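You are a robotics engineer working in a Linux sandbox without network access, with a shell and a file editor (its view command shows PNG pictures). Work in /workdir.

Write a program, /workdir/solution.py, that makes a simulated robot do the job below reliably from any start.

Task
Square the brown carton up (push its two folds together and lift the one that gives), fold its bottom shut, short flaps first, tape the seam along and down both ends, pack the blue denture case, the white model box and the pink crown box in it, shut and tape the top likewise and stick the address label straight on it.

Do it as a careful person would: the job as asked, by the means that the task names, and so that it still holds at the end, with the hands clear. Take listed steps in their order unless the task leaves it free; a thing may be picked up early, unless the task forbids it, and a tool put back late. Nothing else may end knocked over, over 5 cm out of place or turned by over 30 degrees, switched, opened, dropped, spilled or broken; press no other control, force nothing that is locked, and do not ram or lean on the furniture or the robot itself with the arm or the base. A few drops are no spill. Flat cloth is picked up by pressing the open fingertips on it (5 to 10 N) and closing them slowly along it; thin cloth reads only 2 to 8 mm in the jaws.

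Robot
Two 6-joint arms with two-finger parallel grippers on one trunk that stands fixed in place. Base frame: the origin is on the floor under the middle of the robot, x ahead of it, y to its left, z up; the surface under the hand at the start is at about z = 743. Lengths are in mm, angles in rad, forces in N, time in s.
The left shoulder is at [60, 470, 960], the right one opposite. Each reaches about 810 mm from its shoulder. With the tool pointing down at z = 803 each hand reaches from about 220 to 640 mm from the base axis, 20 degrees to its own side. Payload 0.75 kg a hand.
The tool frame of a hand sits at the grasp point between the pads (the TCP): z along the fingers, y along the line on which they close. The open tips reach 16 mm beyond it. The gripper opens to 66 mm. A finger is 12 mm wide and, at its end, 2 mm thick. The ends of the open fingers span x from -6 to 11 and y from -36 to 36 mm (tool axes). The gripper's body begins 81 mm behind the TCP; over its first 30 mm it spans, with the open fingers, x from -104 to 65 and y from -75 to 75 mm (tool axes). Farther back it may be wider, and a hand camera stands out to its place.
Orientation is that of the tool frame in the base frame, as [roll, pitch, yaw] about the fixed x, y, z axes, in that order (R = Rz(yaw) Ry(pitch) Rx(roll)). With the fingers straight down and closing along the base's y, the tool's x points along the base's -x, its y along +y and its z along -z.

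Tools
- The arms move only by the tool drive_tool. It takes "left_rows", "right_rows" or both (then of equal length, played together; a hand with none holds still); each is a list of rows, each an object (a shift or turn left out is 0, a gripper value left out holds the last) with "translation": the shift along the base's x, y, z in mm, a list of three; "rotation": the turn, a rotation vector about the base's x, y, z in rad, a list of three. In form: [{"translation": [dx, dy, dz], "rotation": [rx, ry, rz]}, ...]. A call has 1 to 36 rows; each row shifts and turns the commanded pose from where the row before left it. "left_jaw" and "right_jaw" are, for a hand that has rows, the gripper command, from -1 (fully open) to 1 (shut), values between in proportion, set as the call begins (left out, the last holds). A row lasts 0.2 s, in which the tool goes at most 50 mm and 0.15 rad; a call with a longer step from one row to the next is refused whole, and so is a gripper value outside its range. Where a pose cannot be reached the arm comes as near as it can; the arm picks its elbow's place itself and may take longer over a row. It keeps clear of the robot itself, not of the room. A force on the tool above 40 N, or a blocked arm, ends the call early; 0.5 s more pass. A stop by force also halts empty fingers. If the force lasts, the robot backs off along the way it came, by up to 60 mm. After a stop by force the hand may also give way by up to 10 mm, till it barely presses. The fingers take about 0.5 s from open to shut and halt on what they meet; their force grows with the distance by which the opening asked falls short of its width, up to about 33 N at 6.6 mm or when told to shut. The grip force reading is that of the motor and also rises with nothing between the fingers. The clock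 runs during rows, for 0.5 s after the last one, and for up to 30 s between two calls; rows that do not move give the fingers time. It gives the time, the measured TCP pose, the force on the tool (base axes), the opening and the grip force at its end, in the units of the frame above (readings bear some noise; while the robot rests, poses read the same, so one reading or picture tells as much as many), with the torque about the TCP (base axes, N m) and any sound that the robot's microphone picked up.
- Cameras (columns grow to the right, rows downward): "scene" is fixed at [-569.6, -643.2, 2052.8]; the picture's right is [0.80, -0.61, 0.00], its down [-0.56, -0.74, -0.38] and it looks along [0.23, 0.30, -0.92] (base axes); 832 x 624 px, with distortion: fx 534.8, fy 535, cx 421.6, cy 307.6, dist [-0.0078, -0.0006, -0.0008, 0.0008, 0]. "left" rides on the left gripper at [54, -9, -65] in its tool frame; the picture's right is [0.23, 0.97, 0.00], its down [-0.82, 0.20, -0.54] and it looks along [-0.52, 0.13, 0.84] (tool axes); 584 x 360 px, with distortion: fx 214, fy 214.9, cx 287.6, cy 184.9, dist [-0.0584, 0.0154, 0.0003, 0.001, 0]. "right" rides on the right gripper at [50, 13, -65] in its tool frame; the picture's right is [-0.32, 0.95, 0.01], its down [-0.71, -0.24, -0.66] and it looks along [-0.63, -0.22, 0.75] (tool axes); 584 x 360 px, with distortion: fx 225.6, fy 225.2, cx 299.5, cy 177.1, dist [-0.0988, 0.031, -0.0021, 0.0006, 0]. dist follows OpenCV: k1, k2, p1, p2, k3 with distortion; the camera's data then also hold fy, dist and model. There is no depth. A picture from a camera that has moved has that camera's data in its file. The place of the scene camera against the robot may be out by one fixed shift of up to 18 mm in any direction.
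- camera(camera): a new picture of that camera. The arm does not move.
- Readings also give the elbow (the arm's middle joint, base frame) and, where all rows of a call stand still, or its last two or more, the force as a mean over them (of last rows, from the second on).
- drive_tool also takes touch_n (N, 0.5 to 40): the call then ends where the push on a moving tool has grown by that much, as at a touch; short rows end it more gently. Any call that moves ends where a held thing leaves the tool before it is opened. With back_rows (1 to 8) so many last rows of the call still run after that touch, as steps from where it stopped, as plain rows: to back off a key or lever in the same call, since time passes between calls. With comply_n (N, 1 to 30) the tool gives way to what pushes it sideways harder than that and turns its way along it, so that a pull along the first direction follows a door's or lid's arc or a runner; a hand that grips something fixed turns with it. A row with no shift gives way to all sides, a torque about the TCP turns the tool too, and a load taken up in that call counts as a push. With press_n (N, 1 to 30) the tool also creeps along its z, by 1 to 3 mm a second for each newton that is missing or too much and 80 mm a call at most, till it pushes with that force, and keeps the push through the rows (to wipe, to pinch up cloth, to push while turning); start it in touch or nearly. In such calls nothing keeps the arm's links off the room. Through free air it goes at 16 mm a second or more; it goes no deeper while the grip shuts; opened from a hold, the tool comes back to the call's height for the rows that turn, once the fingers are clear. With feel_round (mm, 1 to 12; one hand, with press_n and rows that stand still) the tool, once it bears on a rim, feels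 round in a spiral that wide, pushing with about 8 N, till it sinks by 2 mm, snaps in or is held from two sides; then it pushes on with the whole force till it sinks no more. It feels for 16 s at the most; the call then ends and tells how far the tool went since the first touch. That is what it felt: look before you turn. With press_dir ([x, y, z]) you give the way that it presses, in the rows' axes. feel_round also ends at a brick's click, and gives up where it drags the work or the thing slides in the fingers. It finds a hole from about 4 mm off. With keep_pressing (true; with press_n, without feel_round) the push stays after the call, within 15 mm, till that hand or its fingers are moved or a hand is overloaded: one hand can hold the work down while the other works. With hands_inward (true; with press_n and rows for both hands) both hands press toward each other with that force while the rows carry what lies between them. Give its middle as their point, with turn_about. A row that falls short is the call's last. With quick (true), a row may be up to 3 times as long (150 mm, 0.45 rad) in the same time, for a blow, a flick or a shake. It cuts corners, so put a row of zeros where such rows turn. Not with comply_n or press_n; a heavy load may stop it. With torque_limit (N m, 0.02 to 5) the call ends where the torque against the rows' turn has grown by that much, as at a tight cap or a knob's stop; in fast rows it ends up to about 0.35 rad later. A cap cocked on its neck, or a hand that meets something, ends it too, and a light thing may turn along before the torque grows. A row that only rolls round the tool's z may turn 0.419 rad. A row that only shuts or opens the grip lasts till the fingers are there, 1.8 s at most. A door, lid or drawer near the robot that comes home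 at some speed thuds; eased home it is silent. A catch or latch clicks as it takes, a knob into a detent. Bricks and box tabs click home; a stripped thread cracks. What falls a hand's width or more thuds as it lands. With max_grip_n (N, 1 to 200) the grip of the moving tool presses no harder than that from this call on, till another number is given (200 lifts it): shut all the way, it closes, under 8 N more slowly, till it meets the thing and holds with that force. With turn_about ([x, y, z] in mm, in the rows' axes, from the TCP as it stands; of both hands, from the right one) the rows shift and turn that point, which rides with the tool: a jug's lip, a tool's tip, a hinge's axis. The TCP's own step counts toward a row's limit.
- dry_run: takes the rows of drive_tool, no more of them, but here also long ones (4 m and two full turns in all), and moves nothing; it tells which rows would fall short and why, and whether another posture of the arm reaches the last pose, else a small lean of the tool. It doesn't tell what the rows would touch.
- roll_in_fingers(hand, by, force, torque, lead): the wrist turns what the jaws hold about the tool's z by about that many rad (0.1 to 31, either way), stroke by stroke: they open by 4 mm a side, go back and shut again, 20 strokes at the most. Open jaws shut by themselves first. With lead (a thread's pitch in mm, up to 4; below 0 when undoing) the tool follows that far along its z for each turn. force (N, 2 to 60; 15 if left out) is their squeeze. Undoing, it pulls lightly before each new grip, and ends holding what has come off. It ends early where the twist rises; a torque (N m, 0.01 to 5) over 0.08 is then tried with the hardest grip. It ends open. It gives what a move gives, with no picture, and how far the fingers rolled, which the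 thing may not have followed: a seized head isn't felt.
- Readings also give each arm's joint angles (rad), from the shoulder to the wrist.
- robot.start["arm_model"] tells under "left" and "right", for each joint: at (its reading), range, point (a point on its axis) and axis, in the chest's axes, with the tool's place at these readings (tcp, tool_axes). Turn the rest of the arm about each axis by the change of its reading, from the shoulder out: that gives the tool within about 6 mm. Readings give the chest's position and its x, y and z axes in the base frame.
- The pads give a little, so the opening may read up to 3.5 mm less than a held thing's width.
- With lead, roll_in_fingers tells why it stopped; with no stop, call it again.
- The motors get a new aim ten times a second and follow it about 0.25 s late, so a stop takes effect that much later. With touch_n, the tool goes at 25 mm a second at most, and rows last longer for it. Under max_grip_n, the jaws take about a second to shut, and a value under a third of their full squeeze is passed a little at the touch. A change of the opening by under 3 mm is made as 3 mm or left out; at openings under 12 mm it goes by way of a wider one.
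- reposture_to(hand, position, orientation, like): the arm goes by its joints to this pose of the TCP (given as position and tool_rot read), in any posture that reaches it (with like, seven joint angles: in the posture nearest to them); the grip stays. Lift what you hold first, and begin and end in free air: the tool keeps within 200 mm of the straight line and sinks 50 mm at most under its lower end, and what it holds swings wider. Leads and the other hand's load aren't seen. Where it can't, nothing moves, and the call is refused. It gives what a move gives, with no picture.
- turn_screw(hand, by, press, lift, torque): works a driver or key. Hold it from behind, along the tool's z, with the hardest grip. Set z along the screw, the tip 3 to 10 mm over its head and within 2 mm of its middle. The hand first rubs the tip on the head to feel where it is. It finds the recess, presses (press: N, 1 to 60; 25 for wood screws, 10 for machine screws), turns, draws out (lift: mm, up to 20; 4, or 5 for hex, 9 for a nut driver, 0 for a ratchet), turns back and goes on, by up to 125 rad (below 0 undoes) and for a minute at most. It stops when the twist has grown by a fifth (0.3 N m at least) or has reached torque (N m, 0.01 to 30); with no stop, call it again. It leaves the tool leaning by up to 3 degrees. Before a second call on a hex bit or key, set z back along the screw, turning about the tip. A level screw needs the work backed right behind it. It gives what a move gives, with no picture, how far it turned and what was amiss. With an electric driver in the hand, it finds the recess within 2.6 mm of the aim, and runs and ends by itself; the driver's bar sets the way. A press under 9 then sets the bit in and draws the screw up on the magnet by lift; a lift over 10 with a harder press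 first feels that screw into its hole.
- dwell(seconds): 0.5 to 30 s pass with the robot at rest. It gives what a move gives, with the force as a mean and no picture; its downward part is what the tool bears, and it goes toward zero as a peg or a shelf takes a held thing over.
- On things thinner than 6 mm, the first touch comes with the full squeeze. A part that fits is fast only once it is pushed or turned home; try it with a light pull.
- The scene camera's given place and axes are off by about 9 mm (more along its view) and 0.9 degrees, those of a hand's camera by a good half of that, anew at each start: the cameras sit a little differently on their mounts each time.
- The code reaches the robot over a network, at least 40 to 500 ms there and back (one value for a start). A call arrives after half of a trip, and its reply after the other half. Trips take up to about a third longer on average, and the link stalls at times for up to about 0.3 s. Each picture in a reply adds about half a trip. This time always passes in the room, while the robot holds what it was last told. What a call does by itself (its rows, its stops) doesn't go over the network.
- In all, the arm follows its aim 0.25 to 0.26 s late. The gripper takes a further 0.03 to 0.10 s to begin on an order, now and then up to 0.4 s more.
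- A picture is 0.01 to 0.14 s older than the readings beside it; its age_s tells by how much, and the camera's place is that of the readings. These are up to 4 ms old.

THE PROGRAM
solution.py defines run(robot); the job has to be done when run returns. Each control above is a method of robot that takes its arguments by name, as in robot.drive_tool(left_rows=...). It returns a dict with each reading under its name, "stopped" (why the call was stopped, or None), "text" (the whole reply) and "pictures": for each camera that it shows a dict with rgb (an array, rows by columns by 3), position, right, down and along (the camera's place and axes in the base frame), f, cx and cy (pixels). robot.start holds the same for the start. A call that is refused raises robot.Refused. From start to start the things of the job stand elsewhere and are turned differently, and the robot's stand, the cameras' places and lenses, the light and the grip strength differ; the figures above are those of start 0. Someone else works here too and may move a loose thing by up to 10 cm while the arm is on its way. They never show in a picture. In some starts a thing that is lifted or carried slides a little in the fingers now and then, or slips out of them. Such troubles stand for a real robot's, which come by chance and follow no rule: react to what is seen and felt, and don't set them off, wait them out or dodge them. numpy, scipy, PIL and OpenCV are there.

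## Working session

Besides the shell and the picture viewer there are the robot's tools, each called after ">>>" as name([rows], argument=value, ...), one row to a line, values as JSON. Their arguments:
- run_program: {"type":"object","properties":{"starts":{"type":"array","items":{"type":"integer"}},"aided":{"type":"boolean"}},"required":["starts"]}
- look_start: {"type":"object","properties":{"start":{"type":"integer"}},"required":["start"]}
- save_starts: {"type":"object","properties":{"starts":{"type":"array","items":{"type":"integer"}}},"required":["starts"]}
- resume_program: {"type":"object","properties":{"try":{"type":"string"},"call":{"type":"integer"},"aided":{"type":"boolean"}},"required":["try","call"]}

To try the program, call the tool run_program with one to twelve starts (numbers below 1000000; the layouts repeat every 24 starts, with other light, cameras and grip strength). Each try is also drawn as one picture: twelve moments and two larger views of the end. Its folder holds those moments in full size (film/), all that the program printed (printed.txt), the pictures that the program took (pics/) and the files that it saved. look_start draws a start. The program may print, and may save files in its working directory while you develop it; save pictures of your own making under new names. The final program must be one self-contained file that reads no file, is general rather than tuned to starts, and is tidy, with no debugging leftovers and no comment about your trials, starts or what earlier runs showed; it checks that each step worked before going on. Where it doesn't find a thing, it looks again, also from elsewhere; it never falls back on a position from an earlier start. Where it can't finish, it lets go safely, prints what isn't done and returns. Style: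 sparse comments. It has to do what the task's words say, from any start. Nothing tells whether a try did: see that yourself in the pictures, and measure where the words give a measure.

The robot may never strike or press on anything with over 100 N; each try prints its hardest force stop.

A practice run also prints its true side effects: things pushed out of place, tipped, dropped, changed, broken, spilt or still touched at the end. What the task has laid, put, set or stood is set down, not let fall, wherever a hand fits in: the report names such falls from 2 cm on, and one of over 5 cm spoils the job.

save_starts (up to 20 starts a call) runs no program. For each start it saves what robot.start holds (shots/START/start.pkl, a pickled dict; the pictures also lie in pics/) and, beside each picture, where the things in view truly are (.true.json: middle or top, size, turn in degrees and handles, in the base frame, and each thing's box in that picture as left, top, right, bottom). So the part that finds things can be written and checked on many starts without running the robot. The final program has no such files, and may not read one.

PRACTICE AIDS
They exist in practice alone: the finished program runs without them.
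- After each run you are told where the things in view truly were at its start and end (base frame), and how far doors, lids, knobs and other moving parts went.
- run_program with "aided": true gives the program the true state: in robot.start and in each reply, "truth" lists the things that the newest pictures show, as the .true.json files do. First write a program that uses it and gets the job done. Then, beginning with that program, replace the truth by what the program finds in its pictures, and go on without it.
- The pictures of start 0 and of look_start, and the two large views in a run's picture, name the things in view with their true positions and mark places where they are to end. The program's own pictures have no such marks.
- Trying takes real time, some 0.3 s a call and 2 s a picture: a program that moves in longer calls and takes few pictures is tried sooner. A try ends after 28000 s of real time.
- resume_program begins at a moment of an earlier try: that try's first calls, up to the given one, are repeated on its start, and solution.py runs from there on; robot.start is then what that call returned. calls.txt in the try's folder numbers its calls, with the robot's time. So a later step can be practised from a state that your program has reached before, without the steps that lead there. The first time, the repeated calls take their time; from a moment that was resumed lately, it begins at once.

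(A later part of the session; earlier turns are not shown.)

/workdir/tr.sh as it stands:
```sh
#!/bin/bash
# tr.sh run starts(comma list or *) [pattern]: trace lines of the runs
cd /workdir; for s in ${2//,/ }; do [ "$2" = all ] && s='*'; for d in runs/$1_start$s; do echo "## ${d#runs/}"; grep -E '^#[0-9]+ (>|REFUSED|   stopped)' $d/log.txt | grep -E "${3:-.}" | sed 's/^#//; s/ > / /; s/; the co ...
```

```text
truly, parts that move: brown carton back wall turns from 90 (shut) to 0 (open) degrees: 178 at the start, 45 to 178 on the way, 90.5 at the end; brown carton back top flap turns from 90 (shut) to 0 (open) degrees: 0 at the start, -2.2 to 90.3 on the way, 90.3 at the end; brown carton back bottom flap turns from 90 (shut) to 0 (open) degrees: 0 at the start, -0.3 to 90.4 on the way, 90 at the end; brown carton left wall turns from 90 (shut) to 0 (open) degrees: 2 at the start, 2 to 135 on the way, 89.5 at the end; brown carton front top flap turns from 90 (shut) to 0 (open) degrees: 0 at the start, -1.5 to 90.3 on the way, 90.3 at the end; brown carton front bottom flap turns from 90 (shut) to 0 (open) degrees: 0 at the start, 0 to 90.3 on the way, 90 at the end; brown carton left top flap turns from 90 (shut) to 0 (open) degrees: 0 at the start, 0 to 103.3 on the way, 90 at the end; brown carton left bottom flap turns from 90 (shut) to 0 (open) degrees: 0 at the start, 0 to 116.9 on the way, 89.7 at the end

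start 107: the program ran to its end; ended at 2043 s after 978 calls; force stops 0; side effects: none; picture: runs/092_start107/film.png
truly, at the start (base frame, mm): brown carton middle [361.0, -178.0, 747.0], turned -36.0 degrees; blue denture case middle [324.0, 50.0, 764.0], turned -115.0 degrees; brown carton inside top [338.0, -210.0, 819.0], turned -36.0 degrees; white model box middle [457.0, -37.0, 766.0], turned -96.0 degrees; pink crown box middle [394.0, 22.0, 757.0], turned -102.0 degrees; address label middle [596.0, -44.0, 820.0], turned -100.0 degrees; brown carton back bottom flap middle [426.0, -326.0, 756.0], turned to 0.0 degrees (shut 90.0, open 0.0); brown carton back wall middle [474.0, -260.0, 756.0], turned to 178.0 degrees (shut 90.0, open 0.0); brown carton right bottom flap middle [453.0, -341.0, 749.0], turned to -0.0 degrees (shut 90.0, open 0.0); brown carton back top flap middle [522.0, -195.0, 756.0], turned to 0.0 degrees (shut 90.0, open 0.0); brown carton front bottom flap middle [313.0, -244.0, 747.0], turned to 0.0 degrees (shut 90.0, open 0.0); brown carton left bottom flap middle [291.0, -223.0, 753.0], turned to 0.0 degrees (shut 90.0, open 0.0); brown carton left wall middle [337.0, -161.0, 753.0], turned to 2.0 degrees (shut 90.0, open 0.0); brown carton front top flap middle [409.0, -112.0, 747.0], turned to 0.0 degrees (shut 90.0, open 0.0); brown carton left top flap middle [382.0, -98.0, 753.0], turned to 0.0 degrees (shut 90.0, open 0.0); red tape gun middle [350.0, -521.0, 774.0], turned 1.0 degrees
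truly, at the end (base frame, mm): brown carton middle [446.0, -162.0, 792.0], turned -90.0 degrees; address label middle [398.0, -162.0, 840.0], turned -179.0 degrees; red tape gun middle [346.0, -524.0, 774.0], turned 2.0 degrees; brown carton right top flap middle [373.0, -229.0, 834.0], turned to 89.9 degrees (shut 90.0, open 0.0); black brush wheel middle [257.0, -628.0, 751.0], turned 111.0 degrees; blue felt cone middle [194.0, -617.0, 761.0], turned 100.0 degrees; brown carton right wall middle [373.0, -264.0, 793.0], turned to 89.0 degrees (shut 90.0, open 0.0); brown carton back top flap middle [338.0, -163.0, 838.0], turned to 90.0 degrees (shut 90.0, open 0.0); articulator frame middle [525.0, 343.0, 805.0], turned -71.0 degrees; brown carton front top flap middle [410.0, -161.0, 838.0], turned to 90.3 degrees (shut 90.0, open 0.0); white felt cone middle [191.0, -739.0, 769.0], turned 124.0 degrees; brown carton back wall middle [302.0, -163.0, 793.0], turned to 91.0 degrees (shut 90.0, open 0.0); yellow mop wheel middle [251.0, -755.0, 751.0], turned 62.0 degrees; grey felt cone middle [136.0, -740.0, 765.0], turned 32.0 degrees; new pink lower denture middle [456.0, 187.0, 755.0], turned -84.0 degrees; brown carton left top flap middle [375.0, -96.0, 834.0], turned to 89.9 degrees (shut 90.0, open 0.0)
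truly, parts that move: brown carton back bottom flap turns from 90 (shut) to 0 (open) degrees: 0 at the start, 0 to 90.3 on the way, 90 at the end; brown carton back wall turns from 90 (shut) to 0 (open) degrees: 178 at the start, 45 to 178 on the way, 91 at the end; brown carton right bottom flap turns from 90 (shut) to 0 (open) degrees: -0 at the start, -0 to 106.7 on the way, 89.7 at the end; brown carton back top flap turns from 90 (shut) to 0 (open) degrees: 0 at the start, -1.2 to 90.1 on the way, 90 at the end; brown carton front bottom flap turns from 90 (shut) to 0 (open) degrees: 0 at the start, 0 to 90.3 on the way, 90 at the end; brown carton left bottom flap turns from 90 (shut) to 0 (open) degrees: 0 at the start, 0 to 101.3 on the way, 89.7 at the end; brown carton left wall turns from 90 (shut) to 0 (open) degrees: 2 at the start, 2 to 135 on the way, 89 at the end; brown carton front top flap turns from 90 (shut) to 0 (open) degrees: 0 at the start, -1.1 to 90.4 on the way, 90.3 at the end

start 108: the program ran to its end; ended at 1853 s after 998 calls; force stops 0; side effects: none; picture: runs/092_start108/film.png
truly, at the start (base frame, mm): brown carton middle [368.0, -175.0, 743.0], turned -96.0 degrees; blue denture case middle [336.0, 65.0, 761.0], turned 77.0 degrees; brown carton inside top [329.0, -171.0, 815.0], turned -96.0 degrees; white model box middle [419.0, 30.0, 764.0], turned -26.0 degrees; pink crown box middle [536.0, -181.0, 754.0], turned -62.0 degrees; address label middle [528.0, -30.0, 817.0], turned -87.0 degrees; brown carton back top flap middle [434.0, -323.0, 752.0], turned to 0.0 degrees (shut 90.0, open 0.0); brown carton back wall middle [353.0, -314.0, 752.0], turned to 178.0 degrees (shut 90.0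, open 0.0); brown carton back bottom flap middle [272.0, -305.0, 752.0], turned to 0.0 degrees (shut 90.0, open 0.0); brown carton front top flap middle [449.0, -184.0, 743.0], turned to 0.0 degrees (shut 90.0, open 0.0); brown carton left top flap middle [448.0, -154.0, 749.0], turned to 0.0 degrees (shut 90.0, open 0.0); brown carton left wall middle [371.0, -145.0, 749.0], turned to 2.0 degrees (shut 90.0, open 0.0); brown carton left bottom flap middle [294.0, -137.0, 749.0], turned to 0.0 degrees (shut 90.0, open 0.0); brown carton front bottom flap middle [287.0, -166.0, 743.0], turned to 0.0 degrees (shut 90.0, open 0.0); red tape gun middle [436.0, -565.0, 770.0], turned -19.0 degrees; label feeder middle [554.0, -28.0, 779.0], turned -87.0 degrees
truly, at the end (base frame, mm): brown carton middle [458.0, -168.0, 789.0], turned -95.0 degrees; address label middle [407.0, -167.0, 836.0], turned 173.0 degrees; blue felt cone middle [239.0, -567.0, 758.0], turned 79.0 degrees; red tape gun middle [439.0, -565.0, 770.0], turned -19.0 degrees; black brush wheel middle [297.0, -627.0, 747.0], turned 78.0 degrees; white felt cone middle [183.0, -618.0, 766.0], turned 72.0 degrees; brown carton right top flap middle [380.0, -228.0, 831.0], turned to 90.0 degrees (shut 90.0, open 0.0); brown carton right wall middle [377.0, -264.0, 789.0], turned to 89.2 degrees (shut 90.0, open 0.0); yellow mop wheel middle [292.0, -703.0, 747.0], turned 107.0 degrees; brass thumb nut middle [576.0, 296.0, 858.0], turned -150.0 degrees; grey felt cone middle [198.0, -710.0, 762.0], turned 78.0 degrees; blue upper cast middle [593.0, 368.0, 835.0], turned -151.0 degrees; brown carton back top flap middle [351.0, -160.0, 834.0], turned to 90.3 degrees (shut 90.0, open 0.0); pink upper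 denture middle [590.0, 373.0, 809.0], turned -150.0 degrees; brown carton front top flap middle [423.0, -165.0, 834.0], turned to 90.3 degrees (shut 90.0, open 0.0); articulator top plate middle [603.0, 349.0, 853.0], turned -150.0 degrees
truly, parts that move: brown carton back top flap turns from 90 (shut) to 0 (open) degrees: 0 at the start, -1 to 90.3 on the way, 90.3 at the end; brown carton back wall turns from 90 (shut) to 0 (open) degrees: 178 at the start, 45 to 178 on the way, 90.8 at the end; brown carton back bottom flap turns from 90 (shut) to 0 (open) degrees: 0 at the start, 0 to 90.3 on the way, 90 at the end; brown carton front top flap turns from 90 (shut) to 0 (open) degrees: 0 at the start, -0.3 to 90.4 on the way, 90.3 at the end; brown carton left top flap turns from 90 (shut) to 0 (open) degrees: 0 at the start, 0 to 102.3 on the way, 90 at the end; brown carton left wall turns from 90 (shut) to 0 (open) degrees: 2 at the start, 2 to 135 on the way, 89.2 at the end; brown carton left bottom flap turns from 90 (shut) to 0 (open) degrees: 0 at the start, 0 to 109.2 on the way, 89.7 at the end; brown carton front bottom flap turns from 90 (shut) to 0 (open) degrees: 0 at the start, 0 to 90.3 on the way, 90 at the end
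Setback: a thing has slipped out of the right hand.
Setback: a thing has slipped out of the left hand.

start 111: the program ran to its end; ended at 339 s after 174 calls; force stops 0; side effects: none; picture: runs/092_start111/film.png
truly, at the start (base frame, mm): blue denture case middle [344.0, 216.0, 749.0], turned -64.0 degrees; brown carton inside top [336.0, -3.0, 804.0], turned -69.0 degrees; white model box middle [245.0, 269.0, 753.0], turned 13.0 degrees; pink crown box middle [466.0, 278.0, 743.0], turned -89.0 degrees; address label middle [588.0, 300.0, 805.0], turned -80.0 degrees; brass thumb nut middle [425.0, 576.0, 843.0], turned -84.0 degrees; new pink lower denture middle [378.0, 449.0, 740.0], turned -129.0 degrees; articulator top plate middle [388.0, 621.0, 839.0], turned -84.0 degrees; blue upper cast middle [367.0, 619.0, 821.0], turned -84.0 degrees; pink upper denture middle [362.0, 618.0, 796.0], turned -84.0 degrees; brown carton left bottom flap middle [290.0, 12.0, 738.0], turned to 0.0 degrees (shut 90.0, open 0.0); cracked brown lower denture middle [362.0, 618.0, 778.0], turned -84.0 degrees; brass thumb nut middle [415.0, 673.0, 843.0], turned -84.0 degrees; brown carton front bottom flap middle [297.0, -18.0, 732.0], turned to 0.0 degrees (shut 90.0, open 0.0); brown carton left wall middle [362.0, 40.0, 738.0], turned to 2.0 degrees (shut 90.0, open 0.0); articulator frame middle [378.0, 620.0, 789.0], turned -84.0 degrees
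truly, at the end (base frame, mm): brown carton middle [394.0, -41.0, 847.0], turned -59.0 degrees; blue denture case middle [344.0, 216.0, 749.0], turned -64.0 degrees; white model box middle [245.0, 269.0, 753.0], turned 13.0 degrees; pink crown box middle [466.0, 278.0, 743.0], turned -89.0 degrees; address label middle [588.0, 300.0, 805.0], turned -80.0 degrees; brown carton back top flap middle [328.0, -168.0, 928.0], turned to 0.1 degrees (shut 90.0, open 0.0); brown carton right top flap middle [414.0, -192.0, 924.0], turned to -0.2 degrees (shut 90.0, open 0.0); brown carton left top flap middle [309.0, -19.0, 924.0], turned to 1.4 degrees (shut 90.0, open 0.0); brown carton front top flap middle [393.0, -42.0, 928.0], turned to 1.0 degrees (shut 90.0, open 0.0); brown carton back wall middle [328.0, -168.0, 847.0], turned to 122.8 degrees (shut 90.0, open 0.0); brown carton right wall middle [413.0, -192.0, 847.0], turned to 57.2 degrees (shut 90.0, open 0.0); brown carton left wall middle [308.0, -18.0, 847.0], turned to 57.2 degrees (shut 90.0, open 0.0); brown carton right bottom flap middle [414.0, -192.0, 769.0], turned to 0.0 degrees (shut 90.0, open 0.0); brown carton back bottom flap middle [328.0, -168.0, 765.0], turned to -0.0 degrees (shut 90.0, open 0.0); brown carton left bottom flap middle [308.0, -18.0, 769.0], turned to -0.0 degrees (shut 90.0, open 0.0); brown carton front bottom flap middle [393.0, -42.0, 765.0], turned to 1.2 degrees (shut 90.0, open 0.0)
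truly, parts that move: brown carton left bottom flap turns from 90 (shut) to 0 (open) degrees: 0 at the start, 0 to 0 on the way, -0 at the end; brown carton front bottom flap turns from 90 (shut) to 0 (open) degrees: 0 at the start, 0 to 1.3 on the way, 1.2 at the end; brown carton left wall turns from 90 (shut) to 0 (open) degrees: 2 at the start, 2 to 91.4 on the way, 57.2 at the end; brown carton left top flap turns from 90 (shut) to 0 (open) degrees: 0 at the start, 0 to 1.5 on the way, 1.4 at the end; brown carton front top flap turns from 90 (shut) to 0 (open) degrees: 0 at the start, 0 to 1 on the way, 1 at the end; brown carton back bottom flap turns from 90 (shut) to 0 (open) degrees: 0 at the start, 0 to 0 on the way, -0 at the end; brown carton back wall turns from 90 (shut) to 0 (open) degrees: 178 at the start, 88.6 to 178 on the way, 122.8 at the end; brown carton back top flap turns from 90 (shut) to 0 (open) degrees: 0 at the start, 0 to 0.2 on the way, 0.1 at the end
174 FAILED square the carton is not to be seen ['square:1556', 'locate_carton:1309', 'locate:1275']

start 112: the program ran to its end; ended at 1979 s after 968 calls; force stops 0; side effects: none; picture: runs/092_start112/film.png
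truly, at the start (base frame, mm): brown carton middle [394.0, -145.0, 749.0], turned -85.0 degrees; blue denture case middle [353.0, 67.0, 766.0], turned -87.0 degrees; brown carton inside top [354.0, -149.0, 821.0], turned -85.0 degrees; white model box middle [448.0, 70.0, 770.0], turned -159.0 degrees; pink crown box middle [371.0, -17.0, 760.0], turned 180.0 degrees; address label middle [628.0, 91.0, 823.0], turned -108.0 degrees; brown carton back wall middle [405.0, -285.0, 758.0], turned to 178.0 degrees (shut 90.0, open 0.0); brown carton left wall middle [391.0, -115.0, 756.0], turned to 2.0 degrees (shut 90.0, open 0.0); brown carton back bottom flap middle [324.0, -291.0, 758.0], turned to 0.0 degrees (shut 90.0, open 0.0); brown carton front bottom flap middle [313.0, -152.0, 749.0], turned to 0.0 degrees (shut 90.0, open 0.0); brown carton left bottom flap middle [314.0, -122.0, 756.0], turned to 0.0 degrees (shut 90.0, open 0.0); brown carton right wall middle [408.0, -315.0, 752.0], turned to 2.0 degrees (shut 90.0, open 0.0); brown carton right bottom flap middle [331.0, -321.0, 752.0], turned to -0.0 degrees (shut 90.0, open 0.0); brown carton back top flap middle [486.0, -278.0, 758.0], turned to 0.0 degrees (shut 90.0, open 0.0); brown carton left top flap middle [468.0, -109.0, 756.0], turned to 0.0 degrees (shut 90.0, open 0.0); brown carton front top flap middle [475.0, -138.0, 749.0], turned to 0.0 degrees (shut 90.0, open 0.0)
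truly, at the end (base frame, mm): brown carton middle [447.0, -134.0, 795.0], turned -90.0 degrees; address label middle [397.0, -135.0, 843.0], turned 179.0 degrees; blue upper cast middle [443.0, 438.0, 841.0], turned -81.0 degrees; articulator top plate middle [465.0, 440.0, 860.0], turned -81.0 degrees; pink upper denture middle [438.0, 436.0, 816.0], turned -81.0 degrees; blue felt cone middle [399.0, -548.0, 764.0], turned 46.0 degrees; articulator frame middle [455.0, 439.0, 808.0], turned -81.0 degrees; white felt cone middle [375.0, -647.0, 771.0], turned 83.0 degrees; black brush wheel middle [462.0, -575.0, 753.0], turned 72.0 degrees; brown carton right top flap middle [375.0, -200.0, 837.0], turned to 90.0 degrees (shut 90.0, open 0.0); red scrap tray middle [443.0, 613.0, 758.0], turned -125.0 degrees; red tape gun middle [508.0, -467.0, 777.0], turned -9.0 degrees; brown carton right wall middle [375.0, -235.0, 795.0], turned to 89.5 degrees (shut 90.0, open 0.0); grey felt cone middle [431.0, -673.0, 767.0], turned 60.0 degrees; brown carton back top flap middle [339.0, -134.0, 841.0], turned to 90.3 degrees (shut 90.0, open 0.0); yellow mop wheel middle [500.0, -683.0, 753.0], turned 62.0 degrees
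truly, parts that move: brown carton back wall turns from 90 (shut) to 0 (open) degrees: 178 at the start, 45 to 178 on the way, 90.5 at the end; brown carton left wall turns from 90 (shut) to 0 (open) degrees: 2 at the start, 2 to 135 on the way, 89.5 at the end; brown carton back bottom flap turns from 90 (shut) to 0 (open) degrees: 0 at the start, 0 to 90.3 on the way, 90 at the end; brown carton front bottom flap turns from 90 (shut) to 0 (open) degrees: 0 at the start, 0 to 90.3 on the way, 90 at the end; brown carton left bottom flap turns from 90 (shut) to 0 (open) degrees: 0 at the start, 0 to 112.2 on the way, 89.7 at the end; brown carton right wall turns from 90 (shut) to 0 (open) degrees: 2 at the start, 2 to 135 on the way, 89.5 at the end; brown carton right bottom flap turns from 90 (shut) to 0 (open) degrees: -0 at the start, -0 to 103.9 on the way, 89.7 at the end; brown carton back top flap turns from 90 (shut) to 0 (open) degrees: 0 at the start, -1.7 to 90.3 on the way, 90.3 at the end

start 113: the program ran to its end; ended at 334 s after 175 calls; force stops 0; side effects: none; picture: runs/092_start113/film.png
truly, at the start (base frame, mm): brown carton middle [456.0, -133.0, 736.0], turned -96.0 degrees; blue denture case middle [456.0, 142.0, 754.0], turned 13.0 degrees; brown carton inside top [417.0, -129.0, 807.0], turned -96.0 degrees; white model box middle [323.0, 106.0, 757.0], turned 2.0 degrees; pink crown box middle [459.0, 41.0, 746.0], turned -126.0 degrees; address label middle [571.0, 59.0, 809.0], turned -74.0 degrees; brown carton back top flap middle [522.0, -281.0, 744.0], turned to 0.0 degrees (shut 90.0, open 0.0); brown carton back wall middle [441.0, -272.0, 744.0], turned to 178.0 degrees (shut 90.0, open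 0.0); red tape gun middle [481.0, -434.0, 763.0], turned -36.0 degrees; brown carton back bottom flap middle [360.0, -263.0, 744.0], turned to 0.0 degrees (shut 90.0, open 0.0); brown carton right bottom flap middle [361.0, -294.0, 738.0], turned to -0.0 degrees (shut 90.0, open 0.0); brown carton front top flap middle [537.0, -141.0, 736.0], turned to 0.0 degrees (shut 90.0, open 0.0); brown carton left top flap middle [536.0, -111.0, 742.0], turned to 0.0 degrees (shut 90.0, open 0.0); brown carton left wall middle [459.0, -103.0, 742.0], turned to 2.0 degrees (shut 90.0, open 0.0); brown carton front bottom flap middle [375.0, -124.0, 736.0], turned to 0.0 degrees (shut 90.0, open 0.0); brown carton left bottom flap middle [382.0, -95.0, 742.0], turned to 0.0 degrees (shut 90.0, open 0.0)
truly, at the end (base frame, mm): brown carton middle [397.0, -141.0, 850.0], turned -42.0 degrees; blue denture case middle [456.0, 142.0, 754.0], turned 13.0 degrees; brown carton inside top [348.0, -194.0, 811.0], turned -42.0 degrees; white model box middle [323.0, 106.0, 757.0], turned 2.0 degrees; pink crown box middle [457.0, 46.0, 746.0], turned -129.0 degrees; address label middle [571.0, 59.0, 809.0], turned -74.0 degrees; brown carton back top flap middle [391.0, -284.0, 932.0], turned to -0.0 degrees (shut 90.0, open 0.0); brown carton right top flap middle [470.0, -280.0, 928.0], turned to 0.0 degrees (shut 90.0, open 0.0); brown carton front top flap middle [397.0, -141.0, 932.0], turned to 0.0 degrees (shut 90.0, open 0.0); brown carton back wall middle [391.0, -284.0, 850.0], turned to 131.0 degrees (shut 90.0, open 0.0); brown carton left top flap middle [318.0, -146.0, 928.0], turned to 0.4 degrees (shut 90.0, open 0.0); brown carton right wall middle [470.0, -280.0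, 850.0], turned to 49.0 degrees (shut 90.0, open 0.0); brown carton left wall middle [318.0, -146.0, 850.0], turned to 49.0 degrees (shut 90.0, open 0.0); brown carton back bottom flap middle [392.0, -284.0, 769.0], turned to 0.5 degrees (shut 90.0, open 0.0); brown carton right bottom flap middle [470.0, -280.0, 773.0], turned to -0.4 degrees (shut 90.0, open 0.0); brown carton front bottom flap middle [396.0, -142.0, 769.0], turned to 1.4 degrees (shut 90.0, open 0.0)
truly, parts that move: brown carton back top flap turns from 90 (shut) to 0 (open) degrees: 0 at the start, 0 to 0 on the way, -0 at the end; brown carton back wall turns from 90 (shut) to 0 (open) degrees: 178 at the start, 89.3 to 178 on the way, 131 at the end; brown carton back bottom flap turns from 90 (shut) to 0 (open) degrees: 0 at the start, 0 to 0.5 on the way, 0.5 at the end; brown carton right bottom flap turns from 90 (shut) to 0 (open) degrees: -0 at the start, -1.2 to -0 on the way, -0.4 at the end; brown carton front top flap turns from 90 (shut) to 0 (open) degrees: 0 at the start, 0 to 0 on the way, 0 at the end; brown carton left top flap turns from 90 (shut) to 0 (open) degrees: 0 at the start, 0 to 0.4 on the way, 0.4 at the end; brown carton left wall turns from 90 (shut) to 0 (open) degrees: 2 at the start, 2 to 90.7 on the way, 49 at the end; brown carton front bottom flap turns from 90 (shut) to 0 (open) degrees: 0 at the start, 0 to 1.6 on the way, 1.4 at the end
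175 FAILED square the carton is not to be seen ['square:1556', 'locate_carton:1309', 'locate:1275']

start 114: the program ran to its end; ended at 1957 s after 1047 calls; force stops 0; side effects: none; picture: runs/092_start114/film.png
truly, at the start (base frame, mm): brown carton middle [334.0, -60.0, 745.0], turned -90.0 degrees; blue denture case middle [317.0, 208.0, 763.0], turned 6.0 degrees; brown carton inside top [294.0, -60.0, 817.0], turned -90.0 degrees; white model box middle [407.0, 152.0, 767.0], turned -106.0 degrees; pink crown box middle [550.0, 4.0, 756.0], turned -110.0 degrees; address label middle [624.0, 180.0, 818.0], turned -94.0 degrees; brown carton left bottom flap middle [257.0, -30.0, 751.0], turned to 0.0 degrees (shut 90.0, open 0.0); brown carton front bottom flap middle [253.0, -60.0, 745.0], turned to 0.0 degrees (shut 90.0, open 0.0); brown carton left wall middle [334.0, -30.0, 751.0], turned to 2.0 degrees (shut 90.0, open 0.0); brown carton back bottom flap middle [253.0, -200.0, 754.0], turned to 0.0 degrees (shut 90.0, open 0.0); brown carton back wall middle [334.0, -200.0, 754.0], turned to 178.0 degrees (shut 90.0, open 0.0); brown carton left top flap middle [411.0, -30.0, 751.0], turned to 0.0 degrees (shut 90.0, open 0.0); brown carton front top flap middle [415.0, -60.0, 745.0], turned to 0.0 degrees (shut 90.0, open 0.0); brown carton back top flap middle [415.0, -200.0, 754.0], turned to 0.0 degrees (shut 90.0, open 0.0); new pink lower denture middle [457.0, 400.0, 753.0], turned -99.0 degrees; brass thumb nut middle [533.0, 484.0, 866.0], turned -92.0 degrees
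truly, at the end (base frame, mm): brown carton middle [444.0, -101.0, 791.0], turned -89.0 degrees; address label middle [396.0, -102.0, 838.0], turned -179.0 degrees; blue upper cast middle [477.0, 539.0, 842.0], turned -92.0 degrees; white felt cone middle [264.0, -522.0, 767.0], turned 93.0 degrees; brass thumb nut middle [533.0, 484.0, 866.0], turned -92.0 degrees; blue felt cone middle [272.0, -454.0, 759.0], turned 139.0 degrees; pink upper denture middle [471.0, 539.0, 815.0], turned -92.0 degrees; articulator top plate middle [500.0, 538.0, 861.0], turned -92.0 degrees; yellow mop wheel middle [323.0, -529.0, 749.0], turned 98.0 degrees; grey felt cone middle [291.0, -584.0, 763.0], turned 84.0 degrees; cracked brown lower denture middle [471.0, 539.0, 795.0], turned -92.0 degrees; black brush wheel middle [391.0, -474.0, 749.0], turned 124.0 degrees; new pink lower denture middle [457.0, 400.0, 753.0], turned -99.0 degrees; articulator frame middle [489.0, 539.0, 807.0], turned -92.0 degrees; red tape gun middle [481.0, -374.0, 772.0], turned 8.0 degrees; orange towel middle [422.0, -706.0, 764.0], its own corners [[351.0, -641.0, 766.0], [313.0, -745.0, 799.0], [566.0, -793.0, 778.0], [537.0, -629.0, 750.0]], 36% lying open
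truly, parts that move: brown carton left bottom flap turns from 90 (shut) to 0 (open) degrees: 0 at the start, 0 to 102.2 on the way, 89.7 at the end; brown carton front bottom flap turns from 90 (shut) to 0 (open) degrees: 0 at the start, 0 to 90.3 on the way, 90 at the end; brown carton left wall turns from 90 (shut) to 0 (open) degrees: 2 at the start, 2 to 135 on the way, 89.3 at the end; brown carton back bottom flap turns from 90 (shut) to 0 (open) degrees: 0 at the start, -0.5 to 90.4 on the way, 90 at the end; brown carton back wall turns from 90 (shut) to 0 (open) degrees: 178 at the start, 45 to 178 on the way, 90.7 at the end; brown carton left top flap turns from 90 (shut) to 0 (open) degrees: 0 at the start, 0 to 102.3 on the way, 89.9 at the end; brown carton front top flap turns from 90 (shut) to 0 (open) degrees: 0 at the start, -1.2 to 90.4 on the way, 90.2 at the end; brown carton back top flap turns from 90 (shut) to 0 (open) degrees: 0 at the start, -1.2 to 90.2 on the way, 90.1 at the end

start 115: the program ran to its end; ended at 361 s after 186 calls; force stops 0; side effects: none; picture: runs/092_start115/film.png
truly, at the start (base frame, mm): brown carton middle [418.0, -67.0, 744.0], turned -51.0 degrees; blue denture case middle [302.0, 126.0, 762.0], turned 101.0 degrees; brown carton inside top [387.0, -92.0, 816.0], turned -51.0 degrees; white model box middle [392.0, 160.0, 766.0], turned -10.0 degrees; pink crown box middle [489.0, 236.0, 755.0], turned 5.0 degrees; address label middle [649.0, 194.0, 818.0], turned -55.0 degrees; brown carton left bottom flap middle [339.0, -92.0, 750.0], turned to 0.0 degrees (shut 90.0, open 0.0); brown carton front bottom flap middle [355.0, -118.0, 744.0], turned to 0.0 degrees (shut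 90.0, open 0.0); brown carton left wall middle [399.0, -43.0, 750.0], turned to 2.0 degrees (shut 90.0, open 0.0); brown carton left top flap middle [459.0, 5.0, 750.0], turned to 0.0 degrees (shut 90.0, open 0.0); brown carton back bottom flap middle [443.0, -227.0, 753.0], turned to 0.0 degrees (shut 90.0, open 0.0); brown carton front top flap middle [481.0, -16.0, 744.0], turned to 0.0 degrees (shut 90.0, open 0.0); new pink lower denture middle [396.0, 347.0, 752.0], turned -132.0 degrees; brown carton back wall middle [506.0, -176.0, 753.0], turned to 178.0 degrees (shut 90.0, open 0.0); brass thumb nut middle [455.0, 489.0, 861.0], turned -72.0 degrees; brown carton back top flap middle [569.0, -124.0, 753.0], turned to 0.0 degrees (shut 90.0, open 0.0)
truly, at the end (base frame, mm): brown carton middle [439.0, -99.0, 859.0], turned -56.0 degrees; blue denture case middle [302.0, 126.0, 762.0], turned 101.0 degrees; white model box middle [392.0, 160.0, 766.0], turned -10.0 degrees; address label middle [649.0, 194.0, 818.0], turned -55.0 degrees; brown carton back top flap middle [398.0, -236.0, 940.0], turned to -1.1 degrees (shut 90.0, open 0.0); brown carton right top flap middle [477.0, -250.0, 936.0], turned to 0.3 degrees (shut 90.0, open 0.0); brown carton left top flap middle [360.0, -84.0, 936.0], turned to 0.0 degrees (shut 90.0, open 0.0); brown carton back wall middle [399.0, -236.0, 859.0], turned to 130.2 degrees (shut 90.0, open 0.0); brown carton front top flap middle [439.0, -99.0, 940.0], turned to 0.7 degrees (shut 90.0, open 0.0); brown carton right wall middle [477.0, -250.0, 859.0], turned to 49.8 degrees (shut 90.0, open 0.0); brown carton left wall middle [360.0, -84.0, 859.0], turned to 49.8 degrees (shut 90.0, open 0.0); brown carton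 back bottom flap middle [399.0, -236.0, 778.0], turned to 0.1 degrees (shut 90.0, open 0.0); brown carton left bottom flap middle [360.0, -84.0, 781.0], turned to 0.0 degrees (shut 90.0, open 0.0); brown carton right bottom flap middle [477.0, -250.0, 781.0], turned to -0.0 degrees (shut 90.0, open 0.0); brown carton front bottom flap middle [438.0, -99.0, 778.0], turned to 1.2 degrees (shut 90.0, open 0.0); new pink lower denture middle [396.0, 347.0, 752.0], turned -132.0 degrees
truly, parts that move: brown carton left bottom flap turns from 90 (shut) to 0 (open) degrees: 0 at the start, 0 to 0 on the way, 0 at the end; brown carton front bottom flap turns from 90 (shut) to 0 (open) degrees: 0 at the start, 0 to 1.3 on the way, 1.2 at the end; brown carton left wall turns from 90 (shut) to 0 (open) degrees: 2 at the start, 2 to 91.3 on the way, 49.8 at the end; brown carton left top flap turns from 90 (shut) to 0 (open) degrees: 0 at the start, 0 to 0 on the way, 0 at the end; brown carton back bottom flap turns from 90 (shut) to 0 (open) degrees: 0 at the start, 0 to 0.1 on the way, 0.1 at the end; brown carton front top flap turns from 90 (shut) to 0 (open) degrees: 0 at the start, 0 to 0.7 on the way, 0.7 at the end; brown carton back wall turns from 90 (shut) to 0 (open) degrees: 178 at the start, 88.7 to 178 on the way, 130.2 at the end; brown carton back top flap turns from 90 (shut) to 0 (open) degrees: 0 at the start, -1.1 to 0 on the way, -1.1 at the end
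186 FAILED square the carton is not to be seen ['square:1556', 'locate_carton:1309', 'locate:1275']

start 119: the program ran to its end; ended at 390 s after 176 calls; force stops 0; side effects: none; picture: runs/092_start119/film.png
truly, at the start (base frame, mm): brown carton middle [443.0, -69.0, 736.0], turned -93.0 degrees; blue denture case middle [424.0, 166.0, 755.0], turned 91.0 degrees; brown carton inside top [403.0, -67.0, 808.0], turned -93.0 degrees; white model box middle [335.0, 161.0, 757.0], turned -89.0 degrees; pink crown box middle [551.0, 151.0, 747.0], turned -74.0 degrees; address label middle [633.0, 153.0, 810.0], turned -87.0 degrees; brown carton front bottom flap middle [362.0, -64.0, 736.0], turned to 0.0 degrees (shut 90.0, open 0.0); brown carton left bottom flap middle [367.0, -35.0, 743.0], turned to 0.0 degrees (shut 90.0, open 0.0); brown carton back bottom flap middle [353.0, -204.0, 745.0], turned to 0.0 degrees (shut 90.0, open 0.0); brown carton right bottom flap middle [356.0, -234.0, 739.0], turned to -0.0 degrees (shut 90.0, open 0.0); brown carton left wall middle [445.0, -39.0, 743.0], turned to 2.0 degrees (shut 90.0, open 0.0); brown carton back wall middle [435.0, -209.0, 745.0], turned to 178.0 degrees (shut 90.0, open 0.0); brown carton right wall middle [433.0, -239.0, 739.0], turned to 2.0 degrees (shut 90.0, open 0.0); brown carton left top flap middle [522.0, -44.0, 743.0], turned to 0.0 degrees (shut 90.0, open 0.0); brown carton front top flap middle [524.0, -74.0, 736.0], turned to 0.0 degrees (shut 90.0, open 0.0); brown carton back top flap middle [516.0, -214.0, 745.0], turned to 0.0 degrees (shut 90.0, open 0.0)
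truly, at the end (base frame, mm): brown carton middle [410.0, -48.0, 851.0], turned -60.0 degrees; white model box middle [335.0, 161.0, 757.0], turned -89.0 degrees; pink crown box middle [551.0, 151.0, 747.0], turned -74.0 degrees; address label middle [633.0, 153.0, 810.0], turned -87.0 degrees; brown carton back top flap middle [358.0, -181.0, 933.0], turned to 0.0 degrees (shut 90.0, open 0.0); brown carton front top flap middle [410.0, -48.0, 933.0], turned to 0.1 degrees (shut 90.0, open 0.0); brown carton right top flap middle [436.0, -202.0, 929.0], turned to -0.0 degrees (shut 90.0, open 0.0); brown carton left top flap middle [332.0, -28.0, 929.0], turned to -0.0 degrees (shut 90.0, open 0.0); brown carton back wall middle [358.0, -181.0, 851.0], turned to 129.4 degrees (shut 90.0, open 0.0); brown carton right wall middle [436.0, -202.0, 851.0], turned to 50.6 degrees (shut 90.0, open 0.0); brown carton left wall middle [332.0, -28.0, 851.0], turned to 50.6 degrees (shut 90.0, open 0.0); brown carton right bottom flap middle [436.0, -202.0, 774.0], turned to -0.0 degrees (shut 90.0, open 0.0); brown carton back bottom flap middle [358.0, -181.0, 770.0], turned to 0.4 degrees (shut 90.0, open 0.0); brown carton front bottom flap middle [409.0, -49.0, 770.0], turned to 1.3 degrees (shut 90.0, open 0.0); brown carton left bottom flap middle [332.0, -28.0, 774.0], turned to 0.0 degrees (shut 90.0, open 0.0); blue felt cone middle [405.0, -466.0, 750.0], turned 149.0 degrees
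truly, parts that move: brown carton front bottom flap turns from 90 (shut) to 0 (open) degrees: 0 at the start, 0 to 1.3 on the way, 1.3 at the end; brown carton left bottom flap turns from 90 (shut) to 0 (open) degrees: 0 at the start, 0 to 0 on the way, 0 at the end; brown carton back bottom flap turns from 90 (shut) to 0 (open) degrees: 0 at the start, 0 to 0.4 on the way, 0.4 at the end; brown carton right bottom flap turns from 90 (shut) to 0 (open) degrees: -0 at the start, -0 to -0 on the way, -0 at the end; brown carton left wall turns from 90 (shut) to 0 (open) degrees: 2 at the start, 2 to 91.4 on the way, 50.6 at the end; brown carton back wall turns from 90 (shut) to 0 (open) degrees: 178 at the start, 88.7 to 178 on the way, 129.4 at the end; brown carton right wall turns from 90 (shut) to 0 (open) degrees: 2 at the start, 2 to 91.4 on the way, 50.6 at the end; brown carton left top flap turns from 90 (shut) to 0 (open) degrees: 0 at the start, 0 to 0 on the way, -0 at the end
176 FAILED square the carton is not to be seen ['square:1556', 'locate_carton:1309', 'locate:1275']

start 126: the program ran to its end; ended at 1952 s after 952 calls; force stops 0; side effects: none; picture: runs/092_start126/film.png
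truly, at the start (base frame, mm): brown carton middle [317.0, -238.0, 742.0], turned -106.0 degrees; blue denture case middle [317.0, -43.0, 761.0], turned 133.0 degrees; brown carton inside top [279.0, -227.0, 814.0], turned -106.0 degrees; white model box middle [461.0, -47.0, 762.0], turned -129.0 degrees; pink crown box middle [449.0, 48.0, 752.0], turned -76.0 degrees; address label middle [586.0, -42.0, 816.0], turned -101.0 degrees; brown carton back top flap middle [356.0, -395.0, 751.0], turned to 0.0 degrees (shut 90.0, open 0.0); brown carton front top flap middle [395.0, -261.0, 742.0], turned to 0.0 degrees (shut 90.0, open 0.0); brown carton left top flap middle [399.0, -231.0, 748.0], turned to 0.0 degrees (shut 90.0, open 0.0); brown carton back wall middle [278.0, -372.0, 751.0], turned to 178.0 degrees (shut 90.0, open 0.0); brown carton left wall middle [325.0, -209.0, 748.0], turned to 2.0 degrees (shut 90.0, open 0.0); red tape gun middle [429.0, -561.0, 769.0], turned -1.0 degrees; blue upper cast middle [533.0, 345.0, 839.0], turned -119.0 degrees; pink upper denture middle [528.0, 348.0, 811.0], turned -119.0 degrees; brass thumb nut middle [608.0, 363.0, 862.0], turned -119.0 degrees; red scrap tray middle [635.0, 536.0, 751.0], turned -128.0 degrees
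truly, at the end (base frame, mm): brown carton middle [443.0, -174.0, 788.0], turned -94.0 degrees; address label middle [394.0, -172.0, 835.0], turned 176.0 degrees; blue felt cone middle [241.0, -609.0, 756.0], turned 81.0 degrees; red tape gun middle [428.0, -563.0, 769.0], turned 1.0 degrees; brown carton right top flap middle [366.0, -236.0, 830.0], turned to 90.0 degrees (shut 90.0, open 0.0); brown carton right wall middle [364.0, -271.0, 788.0], turned to 89.3 degrees (shut 90.0, open 0.0); blue upper cast middle [533.0, 345.0, 839.0], turned -119.0 degrees; black brush wheel middle [277.0, -658.0, 746.0], turned 104.0 degrees; pink upper denture middle [528.0, 348.0, 811.0], turned -119.0 degrees; articulator top plate middle [553.0, 334.0, 858.0], turned -119.0 degrees; cracked brown lower denture middle [528.0, 348.0, 792.0], turned -119.0 degrees; white felt cone middle [152.0, -667.0, 764.0], turned 54.0 degrees; brown carton back top flap middle [335.0, -168.0, 833.0], turned to 90.3 degrees (shut 90.0, open 0.0); brass thumb nut middle [608.0, 363.0, 862.0], turned -119.0 degrees; brass thumb nut middle [558.0, 272.0, 862.0], turned -119.0 degrees; white felt wheel middle [445.0, -668.0, 746.0], turned 132.0 degrees
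truly, parts that move: brown carton back top flap turns from 90 (shut) to 0 (open) degrees: 0 at the start, -0.6 to 90.3 on the way, 90.3 at the end; brown carton front top flap turns from 90 (shut) to 0 (open) degrees: 0 at the start, -1.3 to 90.4 on the way, 90.3 at the end; brown carton left top flap turns from 90 (shut) to 0 (open) degrees: 0 at the start, 0 to 103 on the way, 90 at the end; brown carton back wall turns from 90 (shut) to 0 (open) degrees: 178 at the start, 45 to 178 on the way, 90.7 at the end; brown carton left wall turns from 90 (shut) to 0 (open) degrees: 2 at the start, 2 to 135 on the way, 89.3 at the end; brown carton back bottom flap turns from 90 (shut) to 0 (open) degrees: 0 at the start, -0.3 to 90.3 on the way, 90 at the end; brown carton left bottom flap turns from 90 (shut) to 0 (open) degrees: 0 at the start, 0 to 114.2 on the way, 89.7 at the end; brown carton front bottom flap turns from 90 (shut) to 0 (open) degrees: 0 at the start, 0 to 90.3 on the way, 90 at the end
```

```bash
cd /workdir && ./tr.sh 092 all 'unfold|trouble|FAILED|again' | cut -c1-220 | head -150
```

```text
## 092_start101
156 unfold failed 85 -9.3
174 FAILED square the carton is not to be seen ['square:1556', 'locate_carton:1309', 'locate:1275']
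## 092_start103
## 092_start107
## 092_start108
283 trouble a thing has slipped out of the right hand ['<lambda>', 'tape_ends', 'take_gun', 'move', 'play', 'note', 'note']
501 trouble a thing has slipped out of the left hand ['<lambda>', 'bring_near', 'move_box', 'set_on_table', 'set_down', 'reach', 'go', 'play', 'note',
880 stroke again
884 stroke again
## 092_start111
156 unfold failed 85 -10.5
174 FAILED square the carton is not to be seen ['square:1556', 'locate_carton:1309', 'locate:1275']
## 092_start112
## 092_start113
157 unfold failed 85 -9.6
175 FAILED square the carton is not to be seen ['square:1556', 'locate_carton:1309', 'locate:1275']
## 092_start114
## 092_start115
168 unfold failed 85 -9.3
186 FAILED square the carton is not to be seen ['square:1556', 'locate_carton:1309', 'locate:1275']
## 092_start119
158 unfold failed 85 -10.2
176 FAILED square the carton is not to be seen ['square:1556', 'locate_carton:1309', 'locate:1275']
## 092_start126
424 stroke again
428 stroke again
## 092_start46
164 unfold failed 24 -28.0
201 unfold failed 24 -23.8
238 unfold failed 24 -28.7
272 unfold failed 24 -30.6
704 trouble a thing has slipped out of the left hand ['<lambda>', 'bring_near', 'move_box', 'set_on_table', 'set_down', 'move', 'play', 'note', 'note'
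736 trouble the white model box is not where it was ['<lambda>', 'pack_box', 'pick_up', 'confirm']
```

```bash
cd /workdir && cat src/h_square.py
```

```text
# ---------------------------------------------------------------- squaring

def fold_pose(flat, end, slope=0, slide=0, back=0, lift=0):
    """Fingertips at a fold of the lying carton whose end walls have risen to the slope."""
    if end > 0:
        return flat @ tip_at((30 + slide + back + WIDTH * cosd(slope), 0, lift + max(7.6, 3 + WIDTH * sind(slope))),
                             inward(end, 20), -2)
    tilt, off_table = np.interp(slope, (35, 50, 65, 85), (20, 25, 33, 47)), np.interp(slope, (24, 60), (-0.5, 3.5))
    return flat @ tip_at((slide - back - 170, 0, lift + 10 * sind(tilt) + off_table), inward(end, tilt), -2)


RISE = (24, 0, 13), (36, 0.12, 9), (50, 0.33, 7), (65, 0.62, 5), (85, 1, 3.5)
SKEW = 16


class Squaring(Turning):
    def squaring_ways(self, flat, slide, risen=0):
        ways = self.both(lambda e: [fold_pose(flat, e, risen, 0, 7 + risen / 6, lift) for lift in (70, 0)]
                         + [fold_pose(flat, e, slope, part * slide) for slope, part, _ in RISE if slope > risen])
        ways[self.right] += [fold_pose(flat, 1, slope, slide) for slope in (110, 135)]
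        return ways

    def squaring_margin(self, option):
        (flat, slide), ways = option, self.squaring_ways(*option)
        spring = max(norm(arm.spring(arm.ik(way[1])[0], flat.R[:, 0] * 16)) for arm, way in ways.items())
        margin = min(self.margin(ways, 'carton', 'table', gap=30) + 4, 60 - spring)
        return margin if margin < 4 else min(margin, max(self.lifting_margin(self.carton, flat @ Pose(EX * (slide - 55))) + 4, 4))

    def squaring_cost(self, placed, yaw):
        moved = norm(placed(rim_points(170, 115)) - frame(self.carton.x) @ rim_points(170, 115), axis=-1).mean(1)
        left, right = (distance(arm, placed((x, 0, 0))[:, 0]) for arm, x in zip(self.arms, (-170, 170)))
        return (moved / 60 + beyond(left, 560, 60) + beyond(right, 410, 40) + ((yaw + 85) / 25) ** 2
                + beyond(-self.table_room(placed(rim_points(185, 85) + 30 * EY)).min(1), 0, 6)
                + beyond(-self.elbow_room(placed(rim_points(170, 115)), 'carton').min(1), -10, 8)
                + beyond(-self.elbow_room(placed(rim_points(215, 25)), 'carton').min(1), -10, 12))

    def slide_flat(self, goal):
        """Draws the flat carton over the table under the fingertips of both hands."""
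        start = frame(self.carton.x)
        stages, hands = filled([start, goal], 25, 0.15), {}
        way = lambda hand: [(start @ hand).ahead(-70)] + [stage @ hand for stage in stages]
        for arm in self.arms:
            end = -arm.side
            options = (tip_at((-65 + 85 * end, 0, 10 + 2 * end), inward(end, tilt, swing), 8)
                       for tilt in (20, 30, 40) for swing in (0, 30, 60, -25))
            hands[arm] = choose(options, lambda hand: self.margin({arm: way(hand)}, 'carton', 'table', gap=60), 10)[0]
        self.reach({arm: way(hand) for arm, hand in hands.items()}, 60)
        self.move({arm: (start @ hand).raised(10) for arm, hand in hands.items()})
        self.settle(*self.arms, within=3)
        self.move({arm: start @ hand for arm, hand in hands.items()}, 4, pushes=self.both(lambda e: -5 * UP), hold=1)
        self.move({arm: [s @ hand for s in stages] for arm, hand in hands.items()}, 8, hold=2,
                  pushes={arm: 2.5 * unit((goal @ hand).p - (start @ hand).p) - 5 * UP for arm, hand in hands.items()})
        self.press(self.both(lambda e: -3 * UP))
        self.lift(70)
        self.put(self.carton, vec(*goal.p, goal.yaw, *self.carton.x[4:]))

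    def make_room(self):
        """Brings the flat carton to where both hands can push its folds. Returns how far it may slide as it rises."""
        for attempt in range(4):
            here = frame(self.carton.x)
            (_, slide), margin = choose(((here, s) for s in (120, 80, 40, 15)), self.squaring_margin, 6)
            if margin >= 6 - 3 * attempt or attempt == 3:
                break
            options = ((spot, s) for spot in self.spots(self.squaring_cost, range(-110, -40, 8), 15) for s in (100, 30))
            (goal, _), better = choose(options, self.squaring_margin, 10, 80)
            if better < margin + 3:
                break
            self.slide_flat(goal)
            self.locate_carton()
        return slide

    def feel_table(self, flat, risen, notch):
        """Sets the fingertips before the folds. Returns, for each end, the flat's frame at the height that was felt."""
        level, back = {-1: flat, 1: flat}, 12 if risen else 7
        low = {self.left: -1} if risen else {self.left: -1, self.right: 1}
        self.move(self.both(lambda e: fold_pose(flat, e, risen, 0, back, 16)))
        self.settle(*self.arms)
        self.move({arm: fold_pose(flat, end, risen, 0, back, -2 - 3 * end) for arm, end in low.items()}, 4,
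                  pushes=dict.fromkeys(low, -4 * UP), hold=2)
        for arm, end in low.items():
            level[end] = flat.raised(arm.pose.p[2] - fold_pose(flat, end, risen).p[2] + notch * (end > 0))
        self.move(self.both(lambda e: fold_pose(level[e], e, risen, 0, back)), 4, pushes={self.right: NONE})
        self.settle(self.right, within=0.6)
        return level

    def unfold(self, notch):
        """Pushes the folds together, lifts the right one and bends the walls past square so that they stay."""
        left, right = self.arms
        risen = 90 - self.carton.x[4] if self.carton.x[4] < 82 else 0
        slide = 0 if risen else self.make_room()
        flat = frame(self.carton.x) @ Pose(EX * WIDTH / 2 * (1 - cosd(risen)))
        self.reach(self.squaring_ways(flat, slide, risen), 30)
        along, level = flat.R[:, 0], self.feel_table(flat, risen, notch)
        folds = lambda *how, **more: self.both(lambda e: fold_pose(level[e], e, *how, **more))
        self.move(folds(risen, back=-1), 2, pushes={left: along - 2 * UP})
        if risen < 20:
            self.bear_down(8)
            self.press({left: left.push + 16 * along, right: right.push - 15 * along}, 3)
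            self.move({right: right.goal.raised(20 - risen / 2)}, 5)
        for slope, part, force in (stage for stage in RISE if stage[0] > risen):
            diagonal = flat.R @ vec(LENGTH + WIDTH * cosd(slope), 0, WIDTH * sind(slope))
            push = unit(diagonal) * force
            with contextlib.suppress(Failed):
                self.move(folds(slope, part * slide), 7, pushes={left: push * (1, 1, 0), right: -push})
            apart = norm(right.pose @ (-2, 0, 16) - left.pose @ (-2, 0, 16))
            if self.stopped or abs(apart - norm(diagonal)) > 9 + 6 * (slope < 30):
                trace('unfold failed', slope, round(apart - norm(diagonal), 1))
                self.move({right: folds(slide=part * slide)[right]} if slope < 40 else {}, 7, pushes=self.both(lambda e: NONE))
                self.move({arm: arm.goal.shifted(-12 * arm.side * along) for arm in self.arms}, 4, gaps=self.both(lambda e: 40))
                return self.lift(90)
        for slope, down, over in ((88, 10, 2), (100, 9, 2.5), (115, 7, 2.5), (138, 4, 4.5), (120, 3, 1.5), (106, 2, 0.5)):
            self.move({right: folds(slope, slide)[right]}, 10, hold=2 * (slope in (88, 138)),
                      pushes={right: flat.R @ ry(-slope) @ vec(-down, 0, over)})
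            if slope == 88:
                self.move({left: folds(85, slide, 15, 8)[left]}, 5, pushes={left: NONE}, gaps={left: 40})
                self.move({left: [folds(85, slide, 50, 140)[left], folds(85, slide, 230, 190)[left]]})
        self.move({right: [right.goal.ahead(-15), right.goal.ahead(-70)]}, 10, pushes={right: NONE})
        self.put(self.carton, vec(*flat @ (slide - 60, 0, 0), flat.yaw, 8, 0, 0, 0, 0))

    def square(self):
        self.locate_carton()
        for notch in (3.6, 2.8, 4.4, 3.6, 2, 5.4, 2.8, 4.4):
            self.attempt(lambda: self.unfold(notch))
            self.locate_carton()
            if self.carton.x[4] < SKEW:
                return
        raise Failed('the folds do not give')
```

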